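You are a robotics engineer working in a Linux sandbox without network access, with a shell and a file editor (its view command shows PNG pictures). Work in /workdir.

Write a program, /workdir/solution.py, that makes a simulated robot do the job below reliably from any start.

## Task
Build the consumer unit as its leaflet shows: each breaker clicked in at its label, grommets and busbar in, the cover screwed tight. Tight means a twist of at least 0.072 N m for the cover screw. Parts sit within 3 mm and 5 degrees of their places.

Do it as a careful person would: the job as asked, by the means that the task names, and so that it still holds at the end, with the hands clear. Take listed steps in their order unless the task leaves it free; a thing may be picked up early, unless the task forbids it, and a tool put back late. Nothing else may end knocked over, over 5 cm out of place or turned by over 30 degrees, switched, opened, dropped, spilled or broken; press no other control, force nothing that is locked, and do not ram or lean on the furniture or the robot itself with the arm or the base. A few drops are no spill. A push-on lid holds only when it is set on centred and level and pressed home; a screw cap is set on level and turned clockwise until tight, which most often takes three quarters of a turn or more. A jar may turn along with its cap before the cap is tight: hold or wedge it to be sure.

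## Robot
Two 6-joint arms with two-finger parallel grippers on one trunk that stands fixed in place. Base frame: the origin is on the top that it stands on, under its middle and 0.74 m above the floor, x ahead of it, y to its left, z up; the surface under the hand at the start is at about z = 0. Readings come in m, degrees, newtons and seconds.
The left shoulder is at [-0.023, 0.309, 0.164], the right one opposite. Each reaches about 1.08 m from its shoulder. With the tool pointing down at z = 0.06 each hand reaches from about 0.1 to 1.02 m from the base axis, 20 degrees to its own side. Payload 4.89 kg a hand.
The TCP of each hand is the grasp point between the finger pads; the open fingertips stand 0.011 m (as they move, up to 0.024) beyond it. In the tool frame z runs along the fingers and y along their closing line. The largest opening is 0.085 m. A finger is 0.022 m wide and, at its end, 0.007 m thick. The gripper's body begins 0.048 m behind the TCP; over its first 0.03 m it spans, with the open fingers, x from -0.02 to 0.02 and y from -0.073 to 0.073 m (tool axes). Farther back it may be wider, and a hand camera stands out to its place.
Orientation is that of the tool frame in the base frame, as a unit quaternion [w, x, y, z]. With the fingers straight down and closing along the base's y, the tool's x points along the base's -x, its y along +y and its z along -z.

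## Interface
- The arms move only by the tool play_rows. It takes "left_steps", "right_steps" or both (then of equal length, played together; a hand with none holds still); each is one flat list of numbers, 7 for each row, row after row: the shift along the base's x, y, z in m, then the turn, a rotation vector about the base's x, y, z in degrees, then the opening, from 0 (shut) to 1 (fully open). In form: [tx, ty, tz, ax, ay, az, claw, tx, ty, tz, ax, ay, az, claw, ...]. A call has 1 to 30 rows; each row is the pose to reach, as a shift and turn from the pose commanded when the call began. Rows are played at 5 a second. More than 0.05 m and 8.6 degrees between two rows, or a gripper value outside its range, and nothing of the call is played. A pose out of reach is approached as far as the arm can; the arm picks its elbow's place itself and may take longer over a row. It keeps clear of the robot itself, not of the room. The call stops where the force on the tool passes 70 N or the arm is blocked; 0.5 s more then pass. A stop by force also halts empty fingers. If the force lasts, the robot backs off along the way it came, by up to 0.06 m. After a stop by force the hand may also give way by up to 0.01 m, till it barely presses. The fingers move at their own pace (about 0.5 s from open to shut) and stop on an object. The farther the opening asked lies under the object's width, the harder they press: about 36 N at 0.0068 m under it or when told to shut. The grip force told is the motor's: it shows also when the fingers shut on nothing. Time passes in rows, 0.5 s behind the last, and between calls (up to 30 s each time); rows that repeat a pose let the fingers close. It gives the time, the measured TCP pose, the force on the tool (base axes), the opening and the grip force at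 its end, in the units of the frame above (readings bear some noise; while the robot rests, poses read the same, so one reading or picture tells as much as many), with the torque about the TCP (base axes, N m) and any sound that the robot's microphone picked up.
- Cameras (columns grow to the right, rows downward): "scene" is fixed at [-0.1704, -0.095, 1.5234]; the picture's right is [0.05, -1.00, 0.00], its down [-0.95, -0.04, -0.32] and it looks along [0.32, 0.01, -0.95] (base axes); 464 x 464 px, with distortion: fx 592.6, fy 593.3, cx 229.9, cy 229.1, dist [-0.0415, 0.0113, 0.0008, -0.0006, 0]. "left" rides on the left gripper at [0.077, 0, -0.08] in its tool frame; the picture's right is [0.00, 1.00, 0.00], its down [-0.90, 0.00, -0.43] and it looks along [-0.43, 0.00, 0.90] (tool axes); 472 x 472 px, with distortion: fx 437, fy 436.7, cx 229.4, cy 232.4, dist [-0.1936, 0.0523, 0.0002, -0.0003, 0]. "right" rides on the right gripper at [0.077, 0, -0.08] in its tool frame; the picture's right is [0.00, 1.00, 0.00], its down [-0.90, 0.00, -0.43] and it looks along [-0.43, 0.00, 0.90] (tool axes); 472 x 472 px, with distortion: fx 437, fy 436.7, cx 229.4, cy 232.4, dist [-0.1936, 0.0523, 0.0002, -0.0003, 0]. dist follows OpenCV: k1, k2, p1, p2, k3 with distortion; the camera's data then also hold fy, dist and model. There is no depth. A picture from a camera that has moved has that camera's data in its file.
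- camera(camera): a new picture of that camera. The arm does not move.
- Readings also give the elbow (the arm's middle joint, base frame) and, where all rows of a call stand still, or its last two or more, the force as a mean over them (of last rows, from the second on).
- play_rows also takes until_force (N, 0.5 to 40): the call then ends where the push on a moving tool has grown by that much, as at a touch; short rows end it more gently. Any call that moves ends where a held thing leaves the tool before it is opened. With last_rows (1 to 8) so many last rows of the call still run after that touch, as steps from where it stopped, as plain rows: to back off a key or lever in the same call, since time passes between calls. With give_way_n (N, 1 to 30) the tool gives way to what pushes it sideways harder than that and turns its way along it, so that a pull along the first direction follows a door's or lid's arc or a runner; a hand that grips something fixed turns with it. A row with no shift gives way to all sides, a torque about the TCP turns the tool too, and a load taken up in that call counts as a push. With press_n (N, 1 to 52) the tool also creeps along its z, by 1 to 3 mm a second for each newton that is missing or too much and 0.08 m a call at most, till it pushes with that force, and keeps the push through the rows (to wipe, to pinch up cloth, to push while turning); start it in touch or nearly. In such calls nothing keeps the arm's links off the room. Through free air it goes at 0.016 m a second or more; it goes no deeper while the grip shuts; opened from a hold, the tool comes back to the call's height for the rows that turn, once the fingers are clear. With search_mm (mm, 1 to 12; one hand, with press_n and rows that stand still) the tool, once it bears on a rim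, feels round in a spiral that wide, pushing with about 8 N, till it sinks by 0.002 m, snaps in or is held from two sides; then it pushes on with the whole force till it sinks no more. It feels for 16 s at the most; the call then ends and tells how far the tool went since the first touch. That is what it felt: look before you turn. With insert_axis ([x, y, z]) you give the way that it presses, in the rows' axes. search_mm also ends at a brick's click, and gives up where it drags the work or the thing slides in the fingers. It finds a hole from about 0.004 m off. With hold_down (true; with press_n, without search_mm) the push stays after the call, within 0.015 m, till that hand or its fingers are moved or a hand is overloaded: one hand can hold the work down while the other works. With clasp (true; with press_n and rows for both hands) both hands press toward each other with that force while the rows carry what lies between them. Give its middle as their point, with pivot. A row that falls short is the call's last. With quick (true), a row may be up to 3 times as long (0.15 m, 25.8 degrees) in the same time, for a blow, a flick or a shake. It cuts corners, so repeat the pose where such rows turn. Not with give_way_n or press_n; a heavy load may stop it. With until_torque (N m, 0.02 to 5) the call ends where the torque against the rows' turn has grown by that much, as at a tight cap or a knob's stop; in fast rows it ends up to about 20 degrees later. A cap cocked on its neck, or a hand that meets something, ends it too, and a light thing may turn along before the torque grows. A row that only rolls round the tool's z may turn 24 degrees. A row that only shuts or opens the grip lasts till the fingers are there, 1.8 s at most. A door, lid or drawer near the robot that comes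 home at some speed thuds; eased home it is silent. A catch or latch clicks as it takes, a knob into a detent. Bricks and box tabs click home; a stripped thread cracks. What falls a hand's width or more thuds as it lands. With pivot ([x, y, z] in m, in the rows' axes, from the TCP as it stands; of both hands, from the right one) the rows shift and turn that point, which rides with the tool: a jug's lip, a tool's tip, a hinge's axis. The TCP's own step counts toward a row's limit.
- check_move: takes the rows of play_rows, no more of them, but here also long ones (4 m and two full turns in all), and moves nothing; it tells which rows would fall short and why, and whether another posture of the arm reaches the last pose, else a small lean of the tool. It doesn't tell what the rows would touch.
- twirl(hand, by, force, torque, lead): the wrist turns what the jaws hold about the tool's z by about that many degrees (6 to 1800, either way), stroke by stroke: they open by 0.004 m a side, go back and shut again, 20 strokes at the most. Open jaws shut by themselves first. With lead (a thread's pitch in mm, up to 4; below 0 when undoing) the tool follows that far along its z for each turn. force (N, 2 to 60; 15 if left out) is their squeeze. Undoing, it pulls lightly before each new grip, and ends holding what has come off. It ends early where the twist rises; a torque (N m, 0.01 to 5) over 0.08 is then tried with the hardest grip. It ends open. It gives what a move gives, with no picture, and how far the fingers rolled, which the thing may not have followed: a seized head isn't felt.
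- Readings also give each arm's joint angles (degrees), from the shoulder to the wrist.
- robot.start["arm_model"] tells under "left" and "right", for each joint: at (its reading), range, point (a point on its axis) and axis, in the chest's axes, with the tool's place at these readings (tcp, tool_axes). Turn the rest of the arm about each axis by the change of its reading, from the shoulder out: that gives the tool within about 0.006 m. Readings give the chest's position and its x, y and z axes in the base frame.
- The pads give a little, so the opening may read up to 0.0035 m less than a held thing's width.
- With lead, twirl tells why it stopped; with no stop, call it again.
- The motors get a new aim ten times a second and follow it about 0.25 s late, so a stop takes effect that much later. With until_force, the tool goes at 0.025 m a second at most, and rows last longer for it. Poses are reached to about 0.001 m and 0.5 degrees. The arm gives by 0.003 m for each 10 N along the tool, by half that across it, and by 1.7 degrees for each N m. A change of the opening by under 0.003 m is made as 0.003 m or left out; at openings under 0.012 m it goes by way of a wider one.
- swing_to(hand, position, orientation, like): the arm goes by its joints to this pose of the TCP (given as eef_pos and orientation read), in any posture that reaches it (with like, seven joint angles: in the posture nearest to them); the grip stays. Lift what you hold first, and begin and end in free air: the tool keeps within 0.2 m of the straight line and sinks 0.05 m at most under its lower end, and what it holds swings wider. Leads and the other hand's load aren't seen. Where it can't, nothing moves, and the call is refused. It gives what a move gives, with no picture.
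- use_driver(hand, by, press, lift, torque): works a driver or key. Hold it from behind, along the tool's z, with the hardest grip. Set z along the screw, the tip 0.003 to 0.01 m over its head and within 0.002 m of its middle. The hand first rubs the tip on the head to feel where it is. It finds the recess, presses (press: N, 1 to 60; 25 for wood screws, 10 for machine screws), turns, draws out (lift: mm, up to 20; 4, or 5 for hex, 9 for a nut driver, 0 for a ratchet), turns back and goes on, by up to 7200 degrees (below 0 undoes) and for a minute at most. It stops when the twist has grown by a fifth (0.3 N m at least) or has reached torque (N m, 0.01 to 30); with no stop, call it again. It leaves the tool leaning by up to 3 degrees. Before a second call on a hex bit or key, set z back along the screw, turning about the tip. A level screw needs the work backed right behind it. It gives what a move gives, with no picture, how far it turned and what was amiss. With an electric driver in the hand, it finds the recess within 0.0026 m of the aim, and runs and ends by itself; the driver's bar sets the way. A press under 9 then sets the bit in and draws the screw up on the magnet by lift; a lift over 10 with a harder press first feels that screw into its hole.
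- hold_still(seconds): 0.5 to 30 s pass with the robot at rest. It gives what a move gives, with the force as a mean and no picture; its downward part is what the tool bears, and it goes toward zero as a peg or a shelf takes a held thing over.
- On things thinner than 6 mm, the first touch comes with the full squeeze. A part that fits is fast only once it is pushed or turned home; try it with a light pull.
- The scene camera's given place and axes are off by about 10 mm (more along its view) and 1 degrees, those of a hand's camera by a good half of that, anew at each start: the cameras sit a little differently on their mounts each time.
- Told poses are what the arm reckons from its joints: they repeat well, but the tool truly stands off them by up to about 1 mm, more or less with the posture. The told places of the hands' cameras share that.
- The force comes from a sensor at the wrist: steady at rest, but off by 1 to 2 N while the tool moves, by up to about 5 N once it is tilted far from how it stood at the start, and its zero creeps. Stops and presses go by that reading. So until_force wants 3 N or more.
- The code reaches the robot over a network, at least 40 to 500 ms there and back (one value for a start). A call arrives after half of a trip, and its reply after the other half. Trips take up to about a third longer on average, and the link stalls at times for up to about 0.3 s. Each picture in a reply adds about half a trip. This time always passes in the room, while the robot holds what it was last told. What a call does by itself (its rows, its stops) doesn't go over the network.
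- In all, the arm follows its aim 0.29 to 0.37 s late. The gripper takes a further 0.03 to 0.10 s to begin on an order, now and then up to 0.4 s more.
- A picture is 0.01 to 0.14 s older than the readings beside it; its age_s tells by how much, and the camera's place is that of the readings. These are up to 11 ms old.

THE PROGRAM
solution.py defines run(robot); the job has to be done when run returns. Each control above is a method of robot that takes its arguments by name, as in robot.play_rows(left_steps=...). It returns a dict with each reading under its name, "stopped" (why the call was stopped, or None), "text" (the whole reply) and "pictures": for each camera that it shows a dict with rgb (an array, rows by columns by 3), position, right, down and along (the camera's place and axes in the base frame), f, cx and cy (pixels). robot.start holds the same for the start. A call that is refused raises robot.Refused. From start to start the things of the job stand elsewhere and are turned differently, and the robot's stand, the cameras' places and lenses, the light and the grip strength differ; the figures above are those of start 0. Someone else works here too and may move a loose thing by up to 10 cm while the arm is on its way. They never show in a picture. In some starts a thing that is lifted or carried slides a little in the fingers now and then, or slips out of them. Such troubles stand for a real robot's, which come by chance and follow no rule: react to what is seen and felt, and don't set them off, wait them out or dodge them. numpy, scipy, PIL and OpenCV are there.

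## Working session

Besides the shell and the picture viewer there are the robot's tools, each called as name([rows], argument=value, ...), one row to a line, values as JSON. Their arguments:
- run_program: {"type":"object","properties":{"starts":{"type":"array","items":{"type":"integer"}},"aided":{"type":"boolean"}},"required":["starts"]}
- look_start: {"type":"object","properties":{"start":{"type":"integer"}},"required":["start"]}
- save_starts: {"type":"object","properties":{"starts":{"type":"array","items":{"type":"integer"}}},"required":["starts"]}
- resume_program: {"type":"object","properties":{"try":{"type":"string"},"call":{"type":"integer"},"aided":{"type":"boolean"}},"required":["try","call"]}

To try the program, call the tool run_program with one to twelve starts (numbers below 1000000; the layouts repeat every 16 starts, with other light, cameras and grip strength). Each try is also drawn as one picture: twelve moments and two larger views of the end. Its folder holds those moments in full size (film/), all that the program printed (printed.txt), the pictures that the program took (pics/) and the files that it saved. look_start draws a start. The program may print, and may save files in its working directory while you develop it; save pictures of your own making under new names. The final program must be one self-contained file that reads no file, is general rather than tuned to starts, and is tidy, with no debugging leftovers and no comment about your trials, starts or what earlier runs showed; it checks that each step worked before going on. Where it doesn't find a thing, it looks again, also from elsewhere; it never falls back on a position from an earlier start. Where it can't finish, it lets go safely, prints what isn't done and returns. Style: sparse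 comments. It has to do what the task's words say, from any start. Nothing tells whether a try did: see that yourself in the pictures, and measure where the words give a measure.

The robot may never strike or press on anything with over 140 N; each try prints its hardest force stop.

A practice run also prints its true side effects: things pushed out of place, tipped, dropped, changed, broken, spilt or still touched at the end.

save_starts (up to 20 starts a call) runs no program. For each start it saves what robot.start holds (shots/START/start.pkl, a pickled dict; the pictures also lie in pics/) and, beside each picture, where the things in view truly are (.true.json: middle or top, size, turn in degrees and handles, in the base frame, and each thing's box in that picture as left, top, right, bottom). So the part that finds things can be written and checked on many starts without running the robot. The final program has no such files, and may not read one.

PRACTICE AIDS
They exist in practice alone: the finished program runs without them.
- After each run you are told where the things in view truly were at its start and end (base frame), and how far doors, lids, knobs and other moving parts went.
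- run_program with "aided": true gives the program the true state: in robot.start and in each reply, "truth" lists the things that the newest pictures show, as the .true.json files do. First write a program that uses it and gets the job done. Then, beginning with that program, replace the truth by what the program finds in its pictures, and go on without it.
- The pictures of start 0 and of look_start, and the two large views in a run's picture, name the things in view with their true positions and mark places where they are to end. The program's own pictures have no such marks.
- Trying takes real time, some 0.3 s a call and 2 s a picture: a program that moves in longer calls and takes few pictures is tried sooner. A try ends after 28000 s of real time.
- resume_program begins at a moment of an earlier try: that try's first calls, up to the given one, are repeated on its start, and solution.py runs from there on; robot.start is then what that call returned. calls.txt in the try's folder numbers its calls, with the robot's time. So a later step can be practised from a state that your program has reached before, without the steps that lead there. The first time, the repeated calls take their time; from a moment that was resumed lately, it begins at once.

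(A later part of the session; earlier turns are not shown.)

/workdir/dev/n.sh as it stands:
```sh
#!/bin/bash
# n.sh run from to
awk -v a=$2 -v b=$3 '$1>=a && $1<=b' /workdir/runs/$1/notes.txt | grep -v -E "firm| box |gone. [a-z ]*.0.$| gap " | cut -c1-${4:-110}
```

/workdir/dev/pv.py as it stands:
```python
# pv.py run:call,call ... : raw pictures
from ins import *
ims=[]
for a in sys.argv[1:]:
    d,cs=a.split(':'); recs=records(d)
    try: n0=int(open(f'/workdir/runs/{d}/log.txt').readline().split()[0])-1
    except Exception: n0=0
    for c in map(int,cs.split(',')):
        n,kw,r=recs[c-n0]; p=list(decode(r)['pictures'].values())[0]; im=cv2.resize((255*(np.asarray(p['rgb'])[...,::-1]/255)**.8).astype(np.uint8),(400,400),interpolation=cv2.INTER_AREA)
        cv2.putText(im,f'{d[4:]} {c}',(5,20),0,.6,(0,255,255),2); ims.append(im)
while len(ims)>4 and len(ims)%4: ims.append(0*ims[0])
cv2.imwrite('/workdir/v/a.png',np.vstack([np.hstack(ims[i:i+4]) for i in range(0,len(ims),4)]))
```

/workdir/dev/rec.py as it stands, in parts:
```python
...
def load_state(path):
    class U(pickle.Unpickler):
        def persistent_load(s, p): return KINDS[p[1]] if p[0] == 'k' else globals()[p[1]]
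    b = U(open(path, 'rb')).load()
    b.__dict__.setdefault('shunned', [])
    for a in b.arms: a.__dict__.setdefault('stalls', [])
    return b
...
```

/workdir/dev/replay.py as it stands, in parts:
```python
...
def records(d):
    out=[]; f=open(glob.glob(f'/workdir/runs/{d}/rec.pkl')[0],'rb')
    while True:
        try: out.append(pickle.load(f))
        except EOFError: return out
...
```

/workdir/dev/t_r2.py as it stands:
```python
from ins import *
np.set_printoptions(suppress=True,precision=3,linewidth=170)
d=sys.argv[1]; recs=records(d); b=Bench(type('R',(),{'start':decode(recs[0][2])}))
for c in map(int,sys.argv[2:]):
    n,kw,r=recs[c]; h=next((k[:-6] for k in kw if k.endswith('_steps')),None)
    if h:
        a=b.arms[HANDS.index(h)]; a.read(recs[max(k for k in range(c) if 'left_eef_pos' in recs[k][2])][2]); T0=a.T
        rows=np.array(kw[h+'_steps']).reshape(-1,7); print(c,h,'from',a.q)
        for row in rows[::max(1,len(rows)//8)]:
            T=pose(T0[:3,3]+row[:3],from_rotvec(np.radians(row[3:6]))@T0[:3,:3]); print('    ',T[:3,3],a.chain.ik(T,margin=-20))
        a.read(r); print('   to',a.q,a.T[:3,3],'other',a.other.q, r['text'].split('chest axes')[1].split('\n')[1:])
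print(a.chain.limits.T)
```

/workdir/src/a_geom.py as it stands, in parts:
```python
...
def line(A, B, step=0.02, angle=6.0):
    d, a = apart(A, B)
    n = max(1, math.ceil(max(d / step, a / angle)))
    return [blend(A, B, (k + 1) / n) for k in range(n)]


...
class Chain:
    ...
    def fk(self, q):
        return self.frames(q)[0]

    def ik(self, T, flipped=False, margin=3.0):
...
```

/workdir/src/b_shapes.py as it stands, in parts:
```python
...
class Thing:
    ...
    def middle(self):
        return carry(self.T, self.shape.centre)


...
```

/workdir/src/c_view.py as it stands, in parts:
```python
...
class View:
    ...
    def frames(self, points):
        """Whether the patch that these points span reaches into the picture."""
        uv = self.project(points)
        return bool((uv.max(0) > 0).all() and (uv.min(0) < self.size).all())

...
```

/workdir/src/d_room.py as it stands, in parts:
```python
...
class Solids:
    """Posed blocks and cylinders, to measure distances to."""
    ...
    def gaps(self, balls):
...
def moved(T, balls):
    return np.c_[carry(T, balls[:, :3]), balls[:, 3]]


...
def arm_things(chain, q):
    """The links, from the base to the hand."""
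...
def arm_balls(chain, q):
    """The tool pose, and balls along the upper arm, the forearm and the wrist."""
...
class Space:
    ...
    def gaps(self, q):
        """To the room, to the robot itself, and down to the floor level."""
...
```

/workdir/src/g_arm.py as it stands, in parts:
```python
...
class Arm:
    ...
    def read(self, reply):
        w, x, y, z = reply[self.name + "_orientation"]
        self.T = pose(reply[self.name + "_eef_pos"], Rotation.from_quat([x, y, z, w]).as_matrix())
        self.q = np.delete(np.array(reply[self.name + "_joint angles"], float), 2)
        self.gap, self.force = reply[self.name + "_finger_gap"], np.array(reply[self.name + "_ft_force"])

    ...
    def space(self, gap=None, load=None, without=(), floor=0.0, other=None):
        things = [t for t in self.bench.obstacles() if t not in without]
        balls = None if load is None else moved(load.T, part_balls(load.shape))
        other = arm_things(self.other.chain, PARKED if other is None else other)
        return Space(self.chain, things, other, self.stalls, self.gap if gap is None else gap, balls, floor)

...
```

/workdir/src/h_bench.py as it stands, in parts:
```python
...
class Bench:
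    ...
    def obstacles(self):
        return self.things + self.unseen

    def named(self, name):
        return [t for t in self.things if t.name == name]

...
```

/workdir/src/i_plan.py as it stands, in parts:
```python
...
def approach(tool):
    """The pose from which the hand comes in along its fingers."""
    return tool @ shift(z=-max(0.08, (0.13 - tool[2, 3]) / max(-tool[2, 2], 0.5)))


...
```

```bash
cd /workdir/dev && export OMP_NUM_THREADS=1 OPENBLAS_NUM_THREADS=1 && cat ins.py && python3 t_r2.py 028_start13 159 160 161 162 163; ./n.sh 028_start13 146 170 200; python3 - <<'E'
from ins import *
recs=records('028_start13')
for c in (159,160,161,162):
    print(c, recs[c][1] if c>159 else '', recs[c][2]['text'])
E
```

```text
from t_det import *
def run_views(d,state='survey'):
    b=load_state(sorted(glob.glob(f'/workdir/runs/{d}/state_{state}_*.pkl'))[0]); b2,vs=views_of(d)
    for a,a2 in zip(b.arms,b2.arms): a2.mount[:]=a.mount; a2.box=a.box
    return b,{v.call:v for v in vs}
def rviews(d,state):
    """views of any run (also resumed), with mounts from a saved state; keyed by call number"""
    b=load_state(glob.glob('/workdir/runs/'+state)[0]); recs=records(d); V={}
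    try: n0=int(open(glob.glob(f'/workdir/runs/{d}/log.txt')[0]).readline().split()[0])-1
    except Exception: n0=0
    for k,(n,kw,r) in enumerate(recs):
        if 'left_eef_pos' in r:
            for a in b.arms: a.read(r)
        if n=='camera':
            a=b.arms[HANDS.index(kw['camera'])]
            class Rb: camera=staticmethod(lambda camera,r=r:decode(r))
            b.robot=Rb; v=a.look(); v.arm=a; v.call=k+n0; v.tool=a.T; v.gap=a.gap; v.truth=r.get('truth'); V[v.call]=v
    return b,V
def bgr(v,gam=.8): return (255*(np.clip(v.rgb,0,255)[...,::-1]/255)**gam).astype(np.uint8)
159 left from [  46.6   25.6  116.3  120.2   32.4 -115.5]
     [ 0.138 -0.154  0.08 ] [  46.623   25.707  116.289  120.35    32.468 -115.354]
     [ 0.138 -0.154  0.078] [  46.628   25.942  116.332  120.631   32.484 -115.329]
     [ 0.138 -0.154  0.076] [  46.633   26.178  116.373  120.911   32.5   -115.304]
     [ 0.138 -0.154  0.074] [  46.639   26.415  116.413  121.191   32.515 -115.279]
     [ 0.138 -0.154  0.073] [  46.644   26.653  116.452  121.47    32.531 -115.255]
     [ 0.138 -0.154  0.071] [  46.65    26.892  116.489  121.749   32.547 -115.23 ]
     [ 0.138 -0.154  0.069] [  46.655   27.131  116.524  122.027   32.562 -115.205]
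     [ 0.138 -0.154  0.067] [  46.661   27.372  116.559  122.305   32.578 -115.18 ]
     [ 0.138 -0.155  0.065] [  46.666   27.613  116.591  122.582   32.594 -115.155]
     [ 0.138 -0.155  0.063] [  46.672   27.855  116.623  122.858   32.609 -115.13 ]
     [ 0.138 -0.155  0.062] [  46.674   27.976  116.638  122.996   32.617 -115.118]
   to [  46.6   26.9  116.5  121.6   32.4 -115.5] [ 0.138 -0.155  0.07 ] other [-10.4 -33.6 121.   87.4  90.  -10.4] ["stopped in row 14 (left hand): the force on the tool changed by as much as was asked; the commanded pose now lies on the row's line, as far along as the tool got"]
160 left from [  46.6   26.9  116.5  121.6   32.4 -115.5]
     [ 0.138 -0.155  0.07 ] [  46.602   26.962  116.474  121.763   32.467 -115.397]
     [ 0.138 -0.155  0.07 ] [  46.602   26.962  116.474  121.763   32.467 -115.397]
     [ 0.138 -0.155  0.07 ] [  46.602   26.962  116.474  121.763   32.467 -115.397]
   to [  46.6   27.   116.5  121.6   32.4 -115.5] [ 0.138 -0.155  0.07 ] other [-10.4 -33.6 121.   87.4  90.  -10.4] []
161 left from [  46.6   27.   116.5  121.6   32.4 -115.5]
     [ 0.153 -0.146  0.08 ] [  44.756   25.434  115.812  116.938   33.188 -118.532]
     [ 0.168 -0.137  0.09 ] [  42.927   24.072  114.981  112.259   33.977 -121.516]
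     [ 0.183 -0.129  0.1  ] [  41.118   22.876  113.995  107.743   34.826 -124.344]
     [ 0.198 -0.12   0.11 ] [  39.332   21.846  112.865  103.401   35.725 -127.016]
     [ 0.213 -0.111  0.12 ] [  37.573   20.975  111.601   99.235   36.665 -129.533]
     [ 0.227 -0.103  0.13 ] [  35.844   20.261  110.211   95.245   37.639 -131.899]
     [ 0.227 -0.103  0.13 ] [  35.844   20.261  110.211   95.245   37.639 -131.899]
   to [  43.1   25.2  114.3  106.3   30.2 -126.6] [ 0.156 -0.14   0.094] other [-10.4 -33.6 121.   87.4  90.  -10.4] ['stops so far: 1, the hardest at 98 N', 'stopped in row 5 (left hand): the force on the tool passed its limit at 98 N (the readings are from after the stop); the commanded pose is now the measured one']
162 left from [  43.1   25.2  114.3  106.3   30.2 -126.6]
     [ 0.164 -0.135  0.098] [  42.235   24.512  113.963  104.903   31.06  -127.241]
     [ 0.172 -0.131  0.102] [  41.41    23.875  113.581  103.558   31.903 -127.918]
     [ 0.18  -0.127  0.106] [  40.591   23.27   113.174  102.257   32.742 -128.564]
     [ 0.188 -0.123  0.11 ] [  39.781   22.694  112.741  100.997   33.574 -129.18 ]
     [ 0.196 -0.119  0.114] [  38.977   22.149  112.283   99.776   34.401 -129.77 ]
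     [ 0.204 -0.115  0.118] [  38.182   21.633  111.801   98.592   35.221 -130.335]
     [ 0.212 -0.111  0.122] [  37.394   21.147  111.295   97.443   36.035 -130.877]
     [ 0.22  -0.107  0.126] [  36.615   20.689  110.765   96.328   36.841 -131.398]
     [ 0.227 -0.103  0.13 ] [  35.844   20.261  110.211   95.245   37.639 -131.899]
   to [  42.5   25.5  112.8   99.1   29.3 -132. ] [ 0.156 -0.136  0.1  ] other [-10.4 -33.6 121.   87.4  90.  -10.4] ['stops so far: 2, the hardest at 98 N', 'stopped in row 5 (left hand): the force on the tool passed its limit at 85 N (the readings are from after the stop); the commanded pose is now the measured one']
163 left from [  42.5   25.5  112.8   99.1   29.3 -132. ]
     [ 0.152 -0.141  0.137] [  43.848   21.394  110.678   96.589   31.014 -128.001]
     [ 0.126 -0.142  0.249] [  47.629    9.877  104.726   89.545   35.821 -116.784]
     [ 0.086 -0.12   0.354] [  51.117   -0.747   99.235   83.048   40.254 -106.438]
     [ 0.038 -0.076  0.448] [ 54.4   -10.748  94.067  76.932  44.428 -96.698]
     [-0.014 -0.012  0.527] [ 57.535 -20.299  89.131  71.091  48.415 -87.396]
     [-0.052  0.033  0.55 ] [ 62.66  -23.562  85.79   66.795  53.701 -76.016]
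     [-0.099  0.108  0.554] [ 75.759 -24.067  80.251  59.15   66.435 -49.349]
     [-0.115  0.194  0.568] [ 90.019 -24.616  74.22   50.826  80.298 -20.318]
     [-0.106  0.249  0.584] [100. -25.  70.  45.  90.   0.]
   to [ 99.6 -24.9  69.9  44.6  89.8  -0.6] [-0.106  0.249  0.584] other [-10.4 -33.6 121.   87.4  90.  -10.4] ['stops so far: 2, the hardest at 98 N']
[[-170.  -95.    2.  -66. -170. -175.]
 [ 170.  112.  164.  273.  170.  175.]]
146 seated 0.6 272.0 [0.07, 0.01, -0.34] 0.16
146 == 5 earth leakage breaker 339 316
146 plan earth leakage breaker left False 0.77 0.87
150 locate earth leakage breaker 0.76 [-1.29, 0.79, -0.32] 0.18 
153 locate earth leakage breaker 0.64 [-0.04, 0.11, -0.49] 0.21 
153 down [0.61, -0.07, -0.09] 0.29
157 in hand 0.62 [-0.18, -0.32, 0.48] [-0.2, -0.22, 0.1]
159 set [0.4, -0.06, 0.66]
161 TROUBLE stopped in row 5 (left hand): the force on the tool passed its limit at 98 N (the readings
162 plan earth leakage breaker right True 0.24 1.0
165 locate earth leakage breaker 0.67 [0.61, -0.52, -0.34] 0.42 
168 locate earth leakage breaker 0.66 [-0.04, -0.29, -0.05] 0.19 
168 down [0.09, 0.61, 0.07] 0.0861
159  clock: 378.0
left_eef_pos: [0.138, -0.1546, 0.0703]
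left_orientation: [0.131, 0.836, 0.224, -0.483]
left_ft_force: [-0.8, -4.9, 3.2]
left_moment: [0.59, -0.42, -0.49]
left_finger_gap: 0.0447
left_gripper_force: 28.1
left_joint angles: [46.6, 26.9, 0.0, 116.5, 121.6, 32.4, -115.5]
left_elbow: [0.1871, 0.2752, 0.543]
right_eef_pos: [-0.1056, -0.2482, 0.5835]
right_orientation: [0.002, 0.765, -0.644, 0.001]
right_ft_force: [-0.1, 0.3, 0.4]
right_moment: [-0.04, 0.03, 0.01]
right_finger_gap: 0.062
right_gripper_force: 0.1
right_joint angles: [99.7, -25.0, 0.0, 70.1, 44.9, 89.9, -0.1]
right_elbow: [0.0828, -0.598, 0.549]
left joints allow a turn about the tool's z of: [60.0, -290.0]
chest position: [-0.0, 0.0001, 0.1639]
chest axes: [[1.0, 0.0, 0.0], [0.0, 1.0, 0.0], [0.0, 0.0, 1.0]]
stopped in row 14 (left hand): the force on the tool changed by as much as was asked; the commanded pose now lies on the row's line, as far along as the tool got
160 {'left_steps': [0.0, 0.0, 0.0, 0.0, 0.0, 0.0, 0.731764705882353, 0.0, 0.0, 0.0, 0.0, 0.0, 0.0, 0.731764705882353, 0.0, 0.0, 0.0, 0.0, 0.0, 0.0, 0.731764705882353]} clock: 379.6
left_eef_pos: [0.138, -0.1546, 0.0703]
left_orientation: [0.131, 0.836, 0.224, -0.483]
left_ft_force: [-0.5, -4.8, 3.6]
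left_mean force: [-0.49, -4.64, 3.5]
left_moment: [0.54, -0.44, -0.52]
left_finger_gap: 0.0625
left_gripper_force: 0.0
left_joint angles: [46.6, 27.0, 0.0, 116.5, 121.6, 32.4, -115.5]
left_elbow: [0.1871, 0.2752, 0.543]
right_eef_pos: [-0.1056, -0.2482, 0.5835]
right_orientation: [0.002, 0.765, -0.644, 0.001]
right_ft_force: [0.1, 0.6, 0.4]
right_mean force: [-0.15, 0.38, 0.54]
right_moment: [-0.07, 0.05, 0.0]
right_finger_gap: 0.062
right_gripper_force: 0.1
right_joint angles: [99.7, -25.0, 0.0, 70.1, 44.9, 89.9, -0.1]
right_elbow: [0.0828, -0.598, 0.549]
left joints allow a turn about the tool's z of: [60.0, -290.0]
chest position: [-0.0, 0.0001, 0.1639]
chest axes: [[1.0, 0.0, 0.0], [0.0, 1.0, 0.0], [0.0, 0.0, 1.0]]
161 {'left_steps': [0.014909998179129635, 0.008668922144785207, 0.009927323060422877, 0.0, 0.0, 0.0, 0.731764705882353, 0.029819996358259243, 0.017337844289570414, 0.019854646120845754, 0.0, 0.0, 0.0, 0.731764705882353, 0.04472999453738888, 0.02600676643435562, 0.029781969181268644, 0.0, 0.0, 0.0, 0.731764705882353, 0.059639992716518486, 0.03467568857914083, 0.03970929224169152, 0.0, 0.0, 0.0, 0.731764705882353, 0.07454999089564812, 0.043344610723926036, 0.04963661530211441, 0.0, 0.0, 0.0, 0.731764705882353, 0.08945998907477776, 0.05201353286871124, 0.05956393836253729, 0.0, 0.0, 0.0, 0.731764705882353, 0.08945998907477776, 0.05201353286871124, 0.05956393836253729, 0.0, 0.0, 0.0, 0.731764705882353]} clock: 381.1
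left_eef_pos: [0.1562, -0.1395, 0.0939]
left_orientation: [0.133, 0.814, 0.217, -0.521]
left_ft_force: [-3.4, -6.1, 4.6]
left_moment: [0.56, -0.57, -0.56]
left_finger_gap: 0.0625
left_gripper_force: 0.1
left_joint angles: [43.1, 25.2, 0.0, 114.3, 106.3, 30.2, -126.6]
left_elbow: [0.1869, 0.291, 0.5489]
right_eef_pos: [-0.1053, -0.2481, 0.5835]
right_orientation: [0.002, 0.765, -0.644, 0.001]
right_ft_force: [0.0, 0.2, 0.5]
right_moment: [-0.04, 0.05, -0.01]
right_finger_gap: 0.062
right_gripper_force: 0.0
right_joint angles: [99.7, -25.0, 0.0, 70.1, 44.9, 89.9, -0.1]
right_elbow: [0.0841, -0.5979, 0.5491]
left joints allow a turn about the tool's z of: [50.0, -300.0]
chest position: [0.0001, 0.0002, 0.1639]
chest axes: [[1.0, 0.0001, 0.0], [-0.0001, 1.0, 0.0], [0.0, 0.0, 1.0]]
stops so far: 1, the hardest at 98 N
stopped in row 5 (left hand): the force on the tool passed its limit at 98 N (the readings are from after the stop); the commanded pose is now the measured one
162 {'left_steps': [0.007917776563864193, 0.004101503652079036, 0.003995993151393026, 0.20965326845146012, -0.5230050435517118, 0.06292020022352895, 0.731764705882353, 0.015835553127728386, 0.008203007304158072, 0.007991986302786067, 0.4193065369029215, -1.0460100871034206, 0.12584040044706346, 0.731764705882353, 0.02375332969159258, 0.01230451095623708, 0.011987979454179093, 0.6289598053543831, -1.5690151306551319, 0.18876060067059092, 0.731764705882353, 0.03167110625545677, 0.016406014608316116, 0.015983972605572133, 0.8386130738058453, -2.0920201742068416, 0.25168080089412265, 0.731764705882353, 0.03958888281932099, 0.020507518260395152, 0.01997996575696516, 1.0482663422573038, -2.6150252177585553, 0.31460100111765354, 0.731764705882353, 0.04750665938318516, 0.024609021912474174, 0.0239759589083582, 1.257919610708765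, -3.138030261310263, 0.37752120134118483, 0.731764705882353, 0.05542443594704938, 0.02871052556455321, 0.027971952059751226, 1.4675728791602267, -3.6610353048619757, 0.4404414015647139, 0.731764705882353, 0.06334221251091357, 0.03281202921663223, 0.03196794521114425, 1.6772261476116874, -4.184040348413684, 0.5033616017882453, 0.731764705882353, 0.07125998907477776, 0.03691353286871127, 0.03596393836253729, 1.8868794160631506, -4.707045391965395, 0.5662818020117777, 0.731764705882353]} clock: 382.7
left_eef_pos: [0.156, -0.1355, 0.0997]
left_orientation: [0.129, 0.804, 0.209, -0.542]
left_ft_force: [-2.7, -5.5, 3.6]
left_moment: [0.44, -0.48, -0.53]
left_finger_gap: 0.0625
left_gripper_force: 0.2
left_joint angles: [42.5, 25.5, 0.0, 112.8, 99.1, 29.3, -132.0]
left_elbow: [0.1899, 0.291, 0.548]
right_eef_pos: [-0.1053, -0.2481, 0.5835]
right_orientation: [0.002, 0.765, -0.644, 0.001]
right_ft_force: [0.1, 0.4, 0.3]
right_moment: [-0.07, 0.07, 0.01]
right_finger_gap: 0.062
right_gripper_force: 0.1
right_joint angles: [99.7, -25.0, 0.0, 70.1, 44.9, 89.9, -0.1]
right_elbow: [0.0841, -0.5979, 0.5491]
left joints allow a turn about the tool's z of: [40.0, -300.0]
chest position: [0.0001, 0.0002, 0.1639]
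chest axes: [[1.0, 0.0002, 0.0], [-0.0002, 1.0, 0.0], [0.0, 0.0, 1.0]]
stops so far: 2, the hardest at 98 N
stopped in row 5 (left hand): the force on the tool passed its limit at 85 N (the readings are from after the stop); the commanded pose is now the measured one
```

```bash
cd /workdir/dev && export OMP_NUM_THREADS=1 OPENBLAS_NUM_THREADS=1 && python3 - <<'E'
from ins import *
np.set_printoptions(suppress=True,precision=3,linewidth=170)
recs=records('028_start13')
b=load_state('/workdir/runs/028_start13/state_04_146.pkl')
for a in b.arms: a.read(recs[160][2])
a=b.arms[0]
print([(t.name,t.middle.round(3)) for t in b.obstacles()])
part=b.named('earth leakage breaker')[0]
sp=a.space(0.0625,without=[part])
T0=a.T
for T in [T0]+line(T0,approach(T0),0.01):
    q=a.chain.ik(T); print(T[:3,3],q,sp.gaps(q))
for c in (161,162):
    a.read(recs[c][2]); q=a.q
    T, upper, fore, wrist = arm_balls(a.chain, q)
    print(c,q,sp.gaps(q),'fk',a.chain.fk(q)[:3,3],a.T[:3,3])
    print(a.chain.frames(q)[1:])
    hand=moved(T,sp.hand); own=arm_things(a.chain,q)
    for k,t in enumerate(own[:6]): print(k,Solids([t]).gaps(hand).min(), hand[Solids([t]).gaps(hand).argmin()], sp.hand[Solids([t]).gaps(hand).argmin()])
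E
```

```text
[('box', array([ 0.355, -0.015,  0.041])), ('cover', array([0.414, 0.358, 0.014])), ('rack', array([0.21 , 0.079, 0.008])), ('holder', array([0.214, 0.325, 0.007])), ('leaflet', array([0.684, 0.016, 0.08 ])), ('block', array([ 0.491, -0.276,  0.035])), ('driver', array([ 0.486, -0.273,  0.115])), ('blanking piece', array([ 0.124, -0.292,  0.037])), ('hob breaker', array([ 0.257, -0.184,  0.041])), ('socket breaker', array([ 0.354, -0.313,  0.041])), ('lighting breaker', array([ 0.36 , -0.204,  0.041])), ('oven breaker', array([ 0.228, -0.317,  0.041])), ('fan breaker', array([ 0.258, -0.229,  0.041])), ('earth leakage breaker', array([ 0.152, -0.185,  0.018])), ('foreign', array([ 0.613, -0.549,  0.042])), ('foreign', array([0.324, 0.537, 0.042])), ('busbar', array([ 0.21 , -0.022,  0.02 ])), ('grommet', array([0.428, 0.045, 0.067])), ('grommet', array([ 0.428, -0.015,  0.067])), ('grommet', array([ 0.428, -0.075,  0.067])), ('main switch', array([0.354, 0.057, 0.058])), ('unseen', array([1.105, 0.   , 0.21 ])), ('foot', array([0.06 , 0.42 , 0.015])), ('foot', array([ 0.06 , -0.42 ,  0.015])), ('unseen', array([ 0.83 , -1.292,  0.035])), ('unseen', array([ 0.97 , -1.272,  0.138])), ('unseen', array([ 0.   , -1.367,  0.1  ])), ('unseen', array([0.83 , 1.308, 0.035])), ('unseen', array([0.97 , 1.288, 0.138])), ('unseen', array([0.   , 1.383, 0.1  ]))]
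[ 0.138 -0.155  0.07 ] [  46.602   26.962  116.474  121.763   32.467 -115.397] [0.01  0.058 0.021]
[ 0.145 -0.15   0.075] [  45.678   26.177  116.165  119.334   32.818 -116.982] [0.007 0.06  0.026]
[ 0.153 -0.146  0.08 ] [  44.756   25.434  115.812  116.938   33.188 -118.532] [-0.001  0.063  0.031]
[ 0.16  -0.142  0.085] [  43.839   24.732  115.417  114.579   33.575 -120.043] [-0.008  0.066  0.036]
[ 0.168 -0.137  0.09 ] [  42.927   24.072  114.981  112.259   33.977 -121.516] [-0.016  0.07   0.041]
[ 0.175 -0.133  0.095] [  42.02    23.453  114.507  109.98    34.395 -122.95 ] [-0.023  0.075  0.046]
[ 0.183 -0.129  0.1  ] [  41.118   22.876  113.995  107.743   34.826 -124.344] [-0.018  0.081  0.051]
[ 0.19  -0.124  0.105] [  40.222   22.341  113.447  105.55    35.27  -125.7  ] [-0.011  0.087  0.056]
[ 0.198 -0.12   0.11 ] [  39.332   21.846  112.865  103.401   35.725 -127.016] [-0.003  0.094  0.061]
[ 0.205 -0.116  0.115] [  38.449   21.391  112.249  101.296   36.19  -128.294] [0.005 0.101 0.066]
[ 0.213 -0.111  0.12 ] [  37.573   20.975  111.601   99.235   36.665 -129.533] [0.013 0.108 0.071]
[ 0.22  -0.107  0.125] [  36.705   20.599  110.921   97.218   37.149 -130.734] [0.022 0.113 0.076]
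[ 0.227 -0.103  0.13 ] [  35.844   20.261  110.211   95.245   37.639 -131.899] [0.031 0.119 0.081]
161 [  43.1   25.2  114.3  106.3   30.2 -126.6] [-0.002  0.063  0.034] fk [ 0.156 -0.14   0.094] [ 0.156 -0.14   0.094]
(array([-0.683, -0.73 ,  0.   ]), array([0.06 , 0.42 , 0.164]), array([0.192, 0.296, 0.549]), array([0.378, 0.123, 0.25 ]), array([ 0.611, -0.572, -0.548]))
0 0.40213568730945637 [ 0.182 -0.061  0.123  0.018] [ 0.    -0.056 -0.068  0.018]
1 0.3431854327023647 [ 0.182 -0.061  0.123  0.018] [ 0.    -0.056 -0.068  0.018]
2 0.3462646304280657 [ 0.182 -0.061  0.123  0.018] [ 0.    -0.056 -0.068  0.018]
3 0.15953701844491558 [ 0.267 -0.078  0.153  0.045] [ 0.     0.    -0.14   0.045]
4 0.3979436611293226 [ 0.267 -0.078  0.153  0.045] [ 0.     0.    -0.14   0.045]
5 0.0323911500620611 [ 0.267 -0.078  0.153  0.045] [ 0.     0.    -0.14   0.045]
162 [  42.5   25.5  112.8   99.1   29.3 -132. ] [-0.001  0.064  0.035] fk [ 0.156 -0.136  0.1  ] [ 0.156 -0.136  0.1  ]
(array([-0.676, -0.737,  0.   ]), array([0.06 , 0.42 , 0.164]), array([0.195, 0.296, 0.548]), array([0.387, 0.12 , 0.255]), array([ 0.571, -0.524, -0.632]))
0 0.39948264161488956 [ 0.185 -0.057  0.127  0.018] [ 0.    -0.056 -0.068  0.018]
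1 0.3395030804633254 [ 0.185 -0.057  0.127  0.018] [ 0.    -0.056 -0.068  0.018]
2 0.3410844797050098 [ 0.185 -0.057  0.127  0.018] [ 0.    -0.056 -0.068  0.018]
3 0.1595285869749567 [ 0.27  -0.075  0.153  0.045] [ 0.     0.    -0.14   0.045]
4 0.39368391849202256 [ 0.223 -0.101  0.177  0.021] [-0.043  0.    -0.099  0.021]
5 0.03215640381913672 [ 0.27  -0.075  0.153  0.045] [ 0.     0.    -0.14   0.045]
```

```bash
cd /workdir/dev && python3 pv.py 028_start13:153,157,165,168; ls ../runs/028_start13/film; cat ../src/a_geom.py
```

```text
00_0s.png
01_36s.png
02_65s.png
03_137s.png
04_199s.png
05_252s.png
06_354s.png
07_441s.png
08_616s.png
09_847s.png
10_939s.png
11_1069s.png
import contextlib
import functools
import itertools
import math

import cv2
import numpy as np
from scipy import ndimage
from scipy.optimize import linear_sum_assignment
from scipy.spatial.transform import Rotation

MM = 0.001
X, Y, Z = np.eye(3)
DOWN = np.diag([-1.0, 1.0, -1.0])
HANDS = ("left", "right")


# ---------------------------------------------------------------- geometry

def rx(deg):
    c, s = math.cos(math.radians(deg)), math.sin(math.radians(deg))
    return np.array([[1, 0, 0], [0, c, -s], [0, s, c]])


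def ry(deg):
    c, s = math.cos(math.radians(deg)), math.sin(math.radians(deg))
    return np.array([[c, 0, s], [0, 1, 0], [-s, 0, c]])


def rz(deg):
    c, s = math.cos(math.radians(deg)), math.sin(math.radians(deg))
    return np.array([[c, -s, 0], [s, c, 0], [0, 0, 1]])


def pose(p=(0, 0, 0), R=None):
    T = np.eye(4)
    T[:3, 3] = p
    if R is not None:
        T[:3, :3] = R
    return T


def shift(x=0.0, y=0.0, z=0.0):
    return pose((x, y, z))


def turn(R):
    return pose(R=R)


def inv(T):
    return pose(-T[:3, :3].T @ T[:3, 3], T[:3, :3].T)


def carry(T, points):
    return np.asarray(points) @ T[:3, :3].T + T[:3, 3]


def from_rotvec(v):
    return cv2.Rodrigues(np.asarray(v, float))[0]


def rotvec(R):
    return Rotation.from_matrix(R).as_rotvec()


def apart(A, B):
    """Distance (m) and angle (degrees) between two poses."""
    cos = (np.trace(A[:3, :3].T @ B[:3, :3]) - 1) / 2
    return float(np.linalg.norm(A[:3, 3] - B[:3, 3])), math.degrees(math.acos(min(1, max(-1, cos))))


def blend(A, B, t):
    v = rotvec(B[:3, :3] @ A[:3, :3].T)
    return pose(A[:3, 3] + t * (B[:3, 3] - A[:3, 3]), from_rotvec(t * v) @ A[:3, :3])


def line(A, B, step=0.02, angle=6.0):
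    d, a = apart(A, B)
    n = max(1, math.ceil(max(d / step, a / angle)))
    return [blend(A, B, (k + 1) / n) for k in range(n)]


def unit(v):
    v = np.asarray(v, float)
    return v / np.maximum(np.linalg.norm(v, axis=-1, keepdims=True), 1e-12)


def wrap(deg):
    return (deg + 180) % 360 - 180


def heading(v):
    return math.degrees(math.atan2(v[1], v[0]))


def aiming(z, y):
    """The rotation with this z axis and, as nearly as may be, this y axis."""
    z = unit(z)
    x = unit(np.cross(y, z))
    return np.c_[x, np.cross(z, x), z]


# ---------------------------------------------------------------- the arms

UPPER, FORE, SIDE, WRIST, HAND, SHOULDER_Z = 0.425, 0.392, 0.134, 0.1, 0.242, 0.164
FULL_GAP = 0.085


def tip_reach(gap):
    """How far the fingertips stand beyond the TCP at this opening."""
    return math.sqrt(0.0567 ** 2 - (gap / 2 - 0.0055) ** 2) - 0.032


class Chain:
    """Kinematics of one arm; the right one is the left one mirrored."""

    def __init__(self, model, chest):
        self.base = (np.array(model["point"][0]) + chest) * [1, 1, 0]
        self.mirror = np.diag([1.0, np.sign(self.base[1]), 1.0])
        self.limits = np.delete(np.array(model["range"]), 2, 0)

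    def frames(self, q):
        R1 = rz(-q[0])
        side = -R1[:, 1]
        shoulder = SHOULDER_Z * Z
        elbow = shoulder + UPPER * R1 @ ry(q[1])[:, 2]
        wrist = elbow + FORE * R1 @ ry(q[1] + q[2])[:, 2]
        Rw = R1 @ ry(q[1] + q[2] - q[3])
        R = Rw @ rx(q[4] - 90) @ rz(q[5]) @ DOWN
        tcp = wrist + SIDE * side + WRIST * Rw[:, 0] + HAND * R[:, 2]
        M = self.mirror
        T = pose(M @ tcp + self.base, M @ R @ M)
        return T, M @ side, M @ shoulder + self.base, M @ elbow + self.base, M @ wrist + self.base, M @ Rw[:, 0]

    def fk(self, q):
        return self.frames(q)[0]

    def ik(self, T, flipped=False, margin=3.0):
        M = self.mirror
        R = M @ T[:3, :3] @ M
        w = M @ (T[:3, 3] - self.base) - HAND * R[:, 2]
        r = math.hypot(w[0], w[1])
        if r < SIDE + 0.004:
            return None
        q1 = wrap(-heading(w) - math.degrees(math.asin(SIDE / r)))
        Q = rz(q1) @ R @ DOWN
        lean = -math.degrees(math.asin(min(1, max(-1, Q[1, 2]))))
        pitch, roll = math.degrees(math.atan2(Q[0, 2], Q[2, 2])), math.degrees(math.atan2(Q[1, 0], Q[1, 1]))
        if flipped:
            lean, pitch, roll = 180 - lean, pitch + 180, roll + 180
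        v = rz(q1) @ w - WRIST * ry(pitch)[:, 0] - SHOULDER_Z * Z
        cos = (v[0] ** 2 + v[2] ** 2 - UPPER ** 2 - FORE ** 2) / (2 * UPPER * FORE)
        if abs(cos) >= 1:
            return None
        bend = math.acos(cos)
        q2 = math.degrees(math.atan2(v[0], v[2]) - math.atan2(FORE * math.sin(bend), UPPER + FORE * cos))
        q3 = math.degrees(bend)
        q = np.array([q1, wrap(q2), q3, wrap(q2 + q3 - pitch - 103) + 103, wrap(lean + 90), wrap(roll)])
        if (q < self.limits[:, 0] + margin).any() or (q > self.limits[:, 1] - margin).any():
            return None
        return q
```

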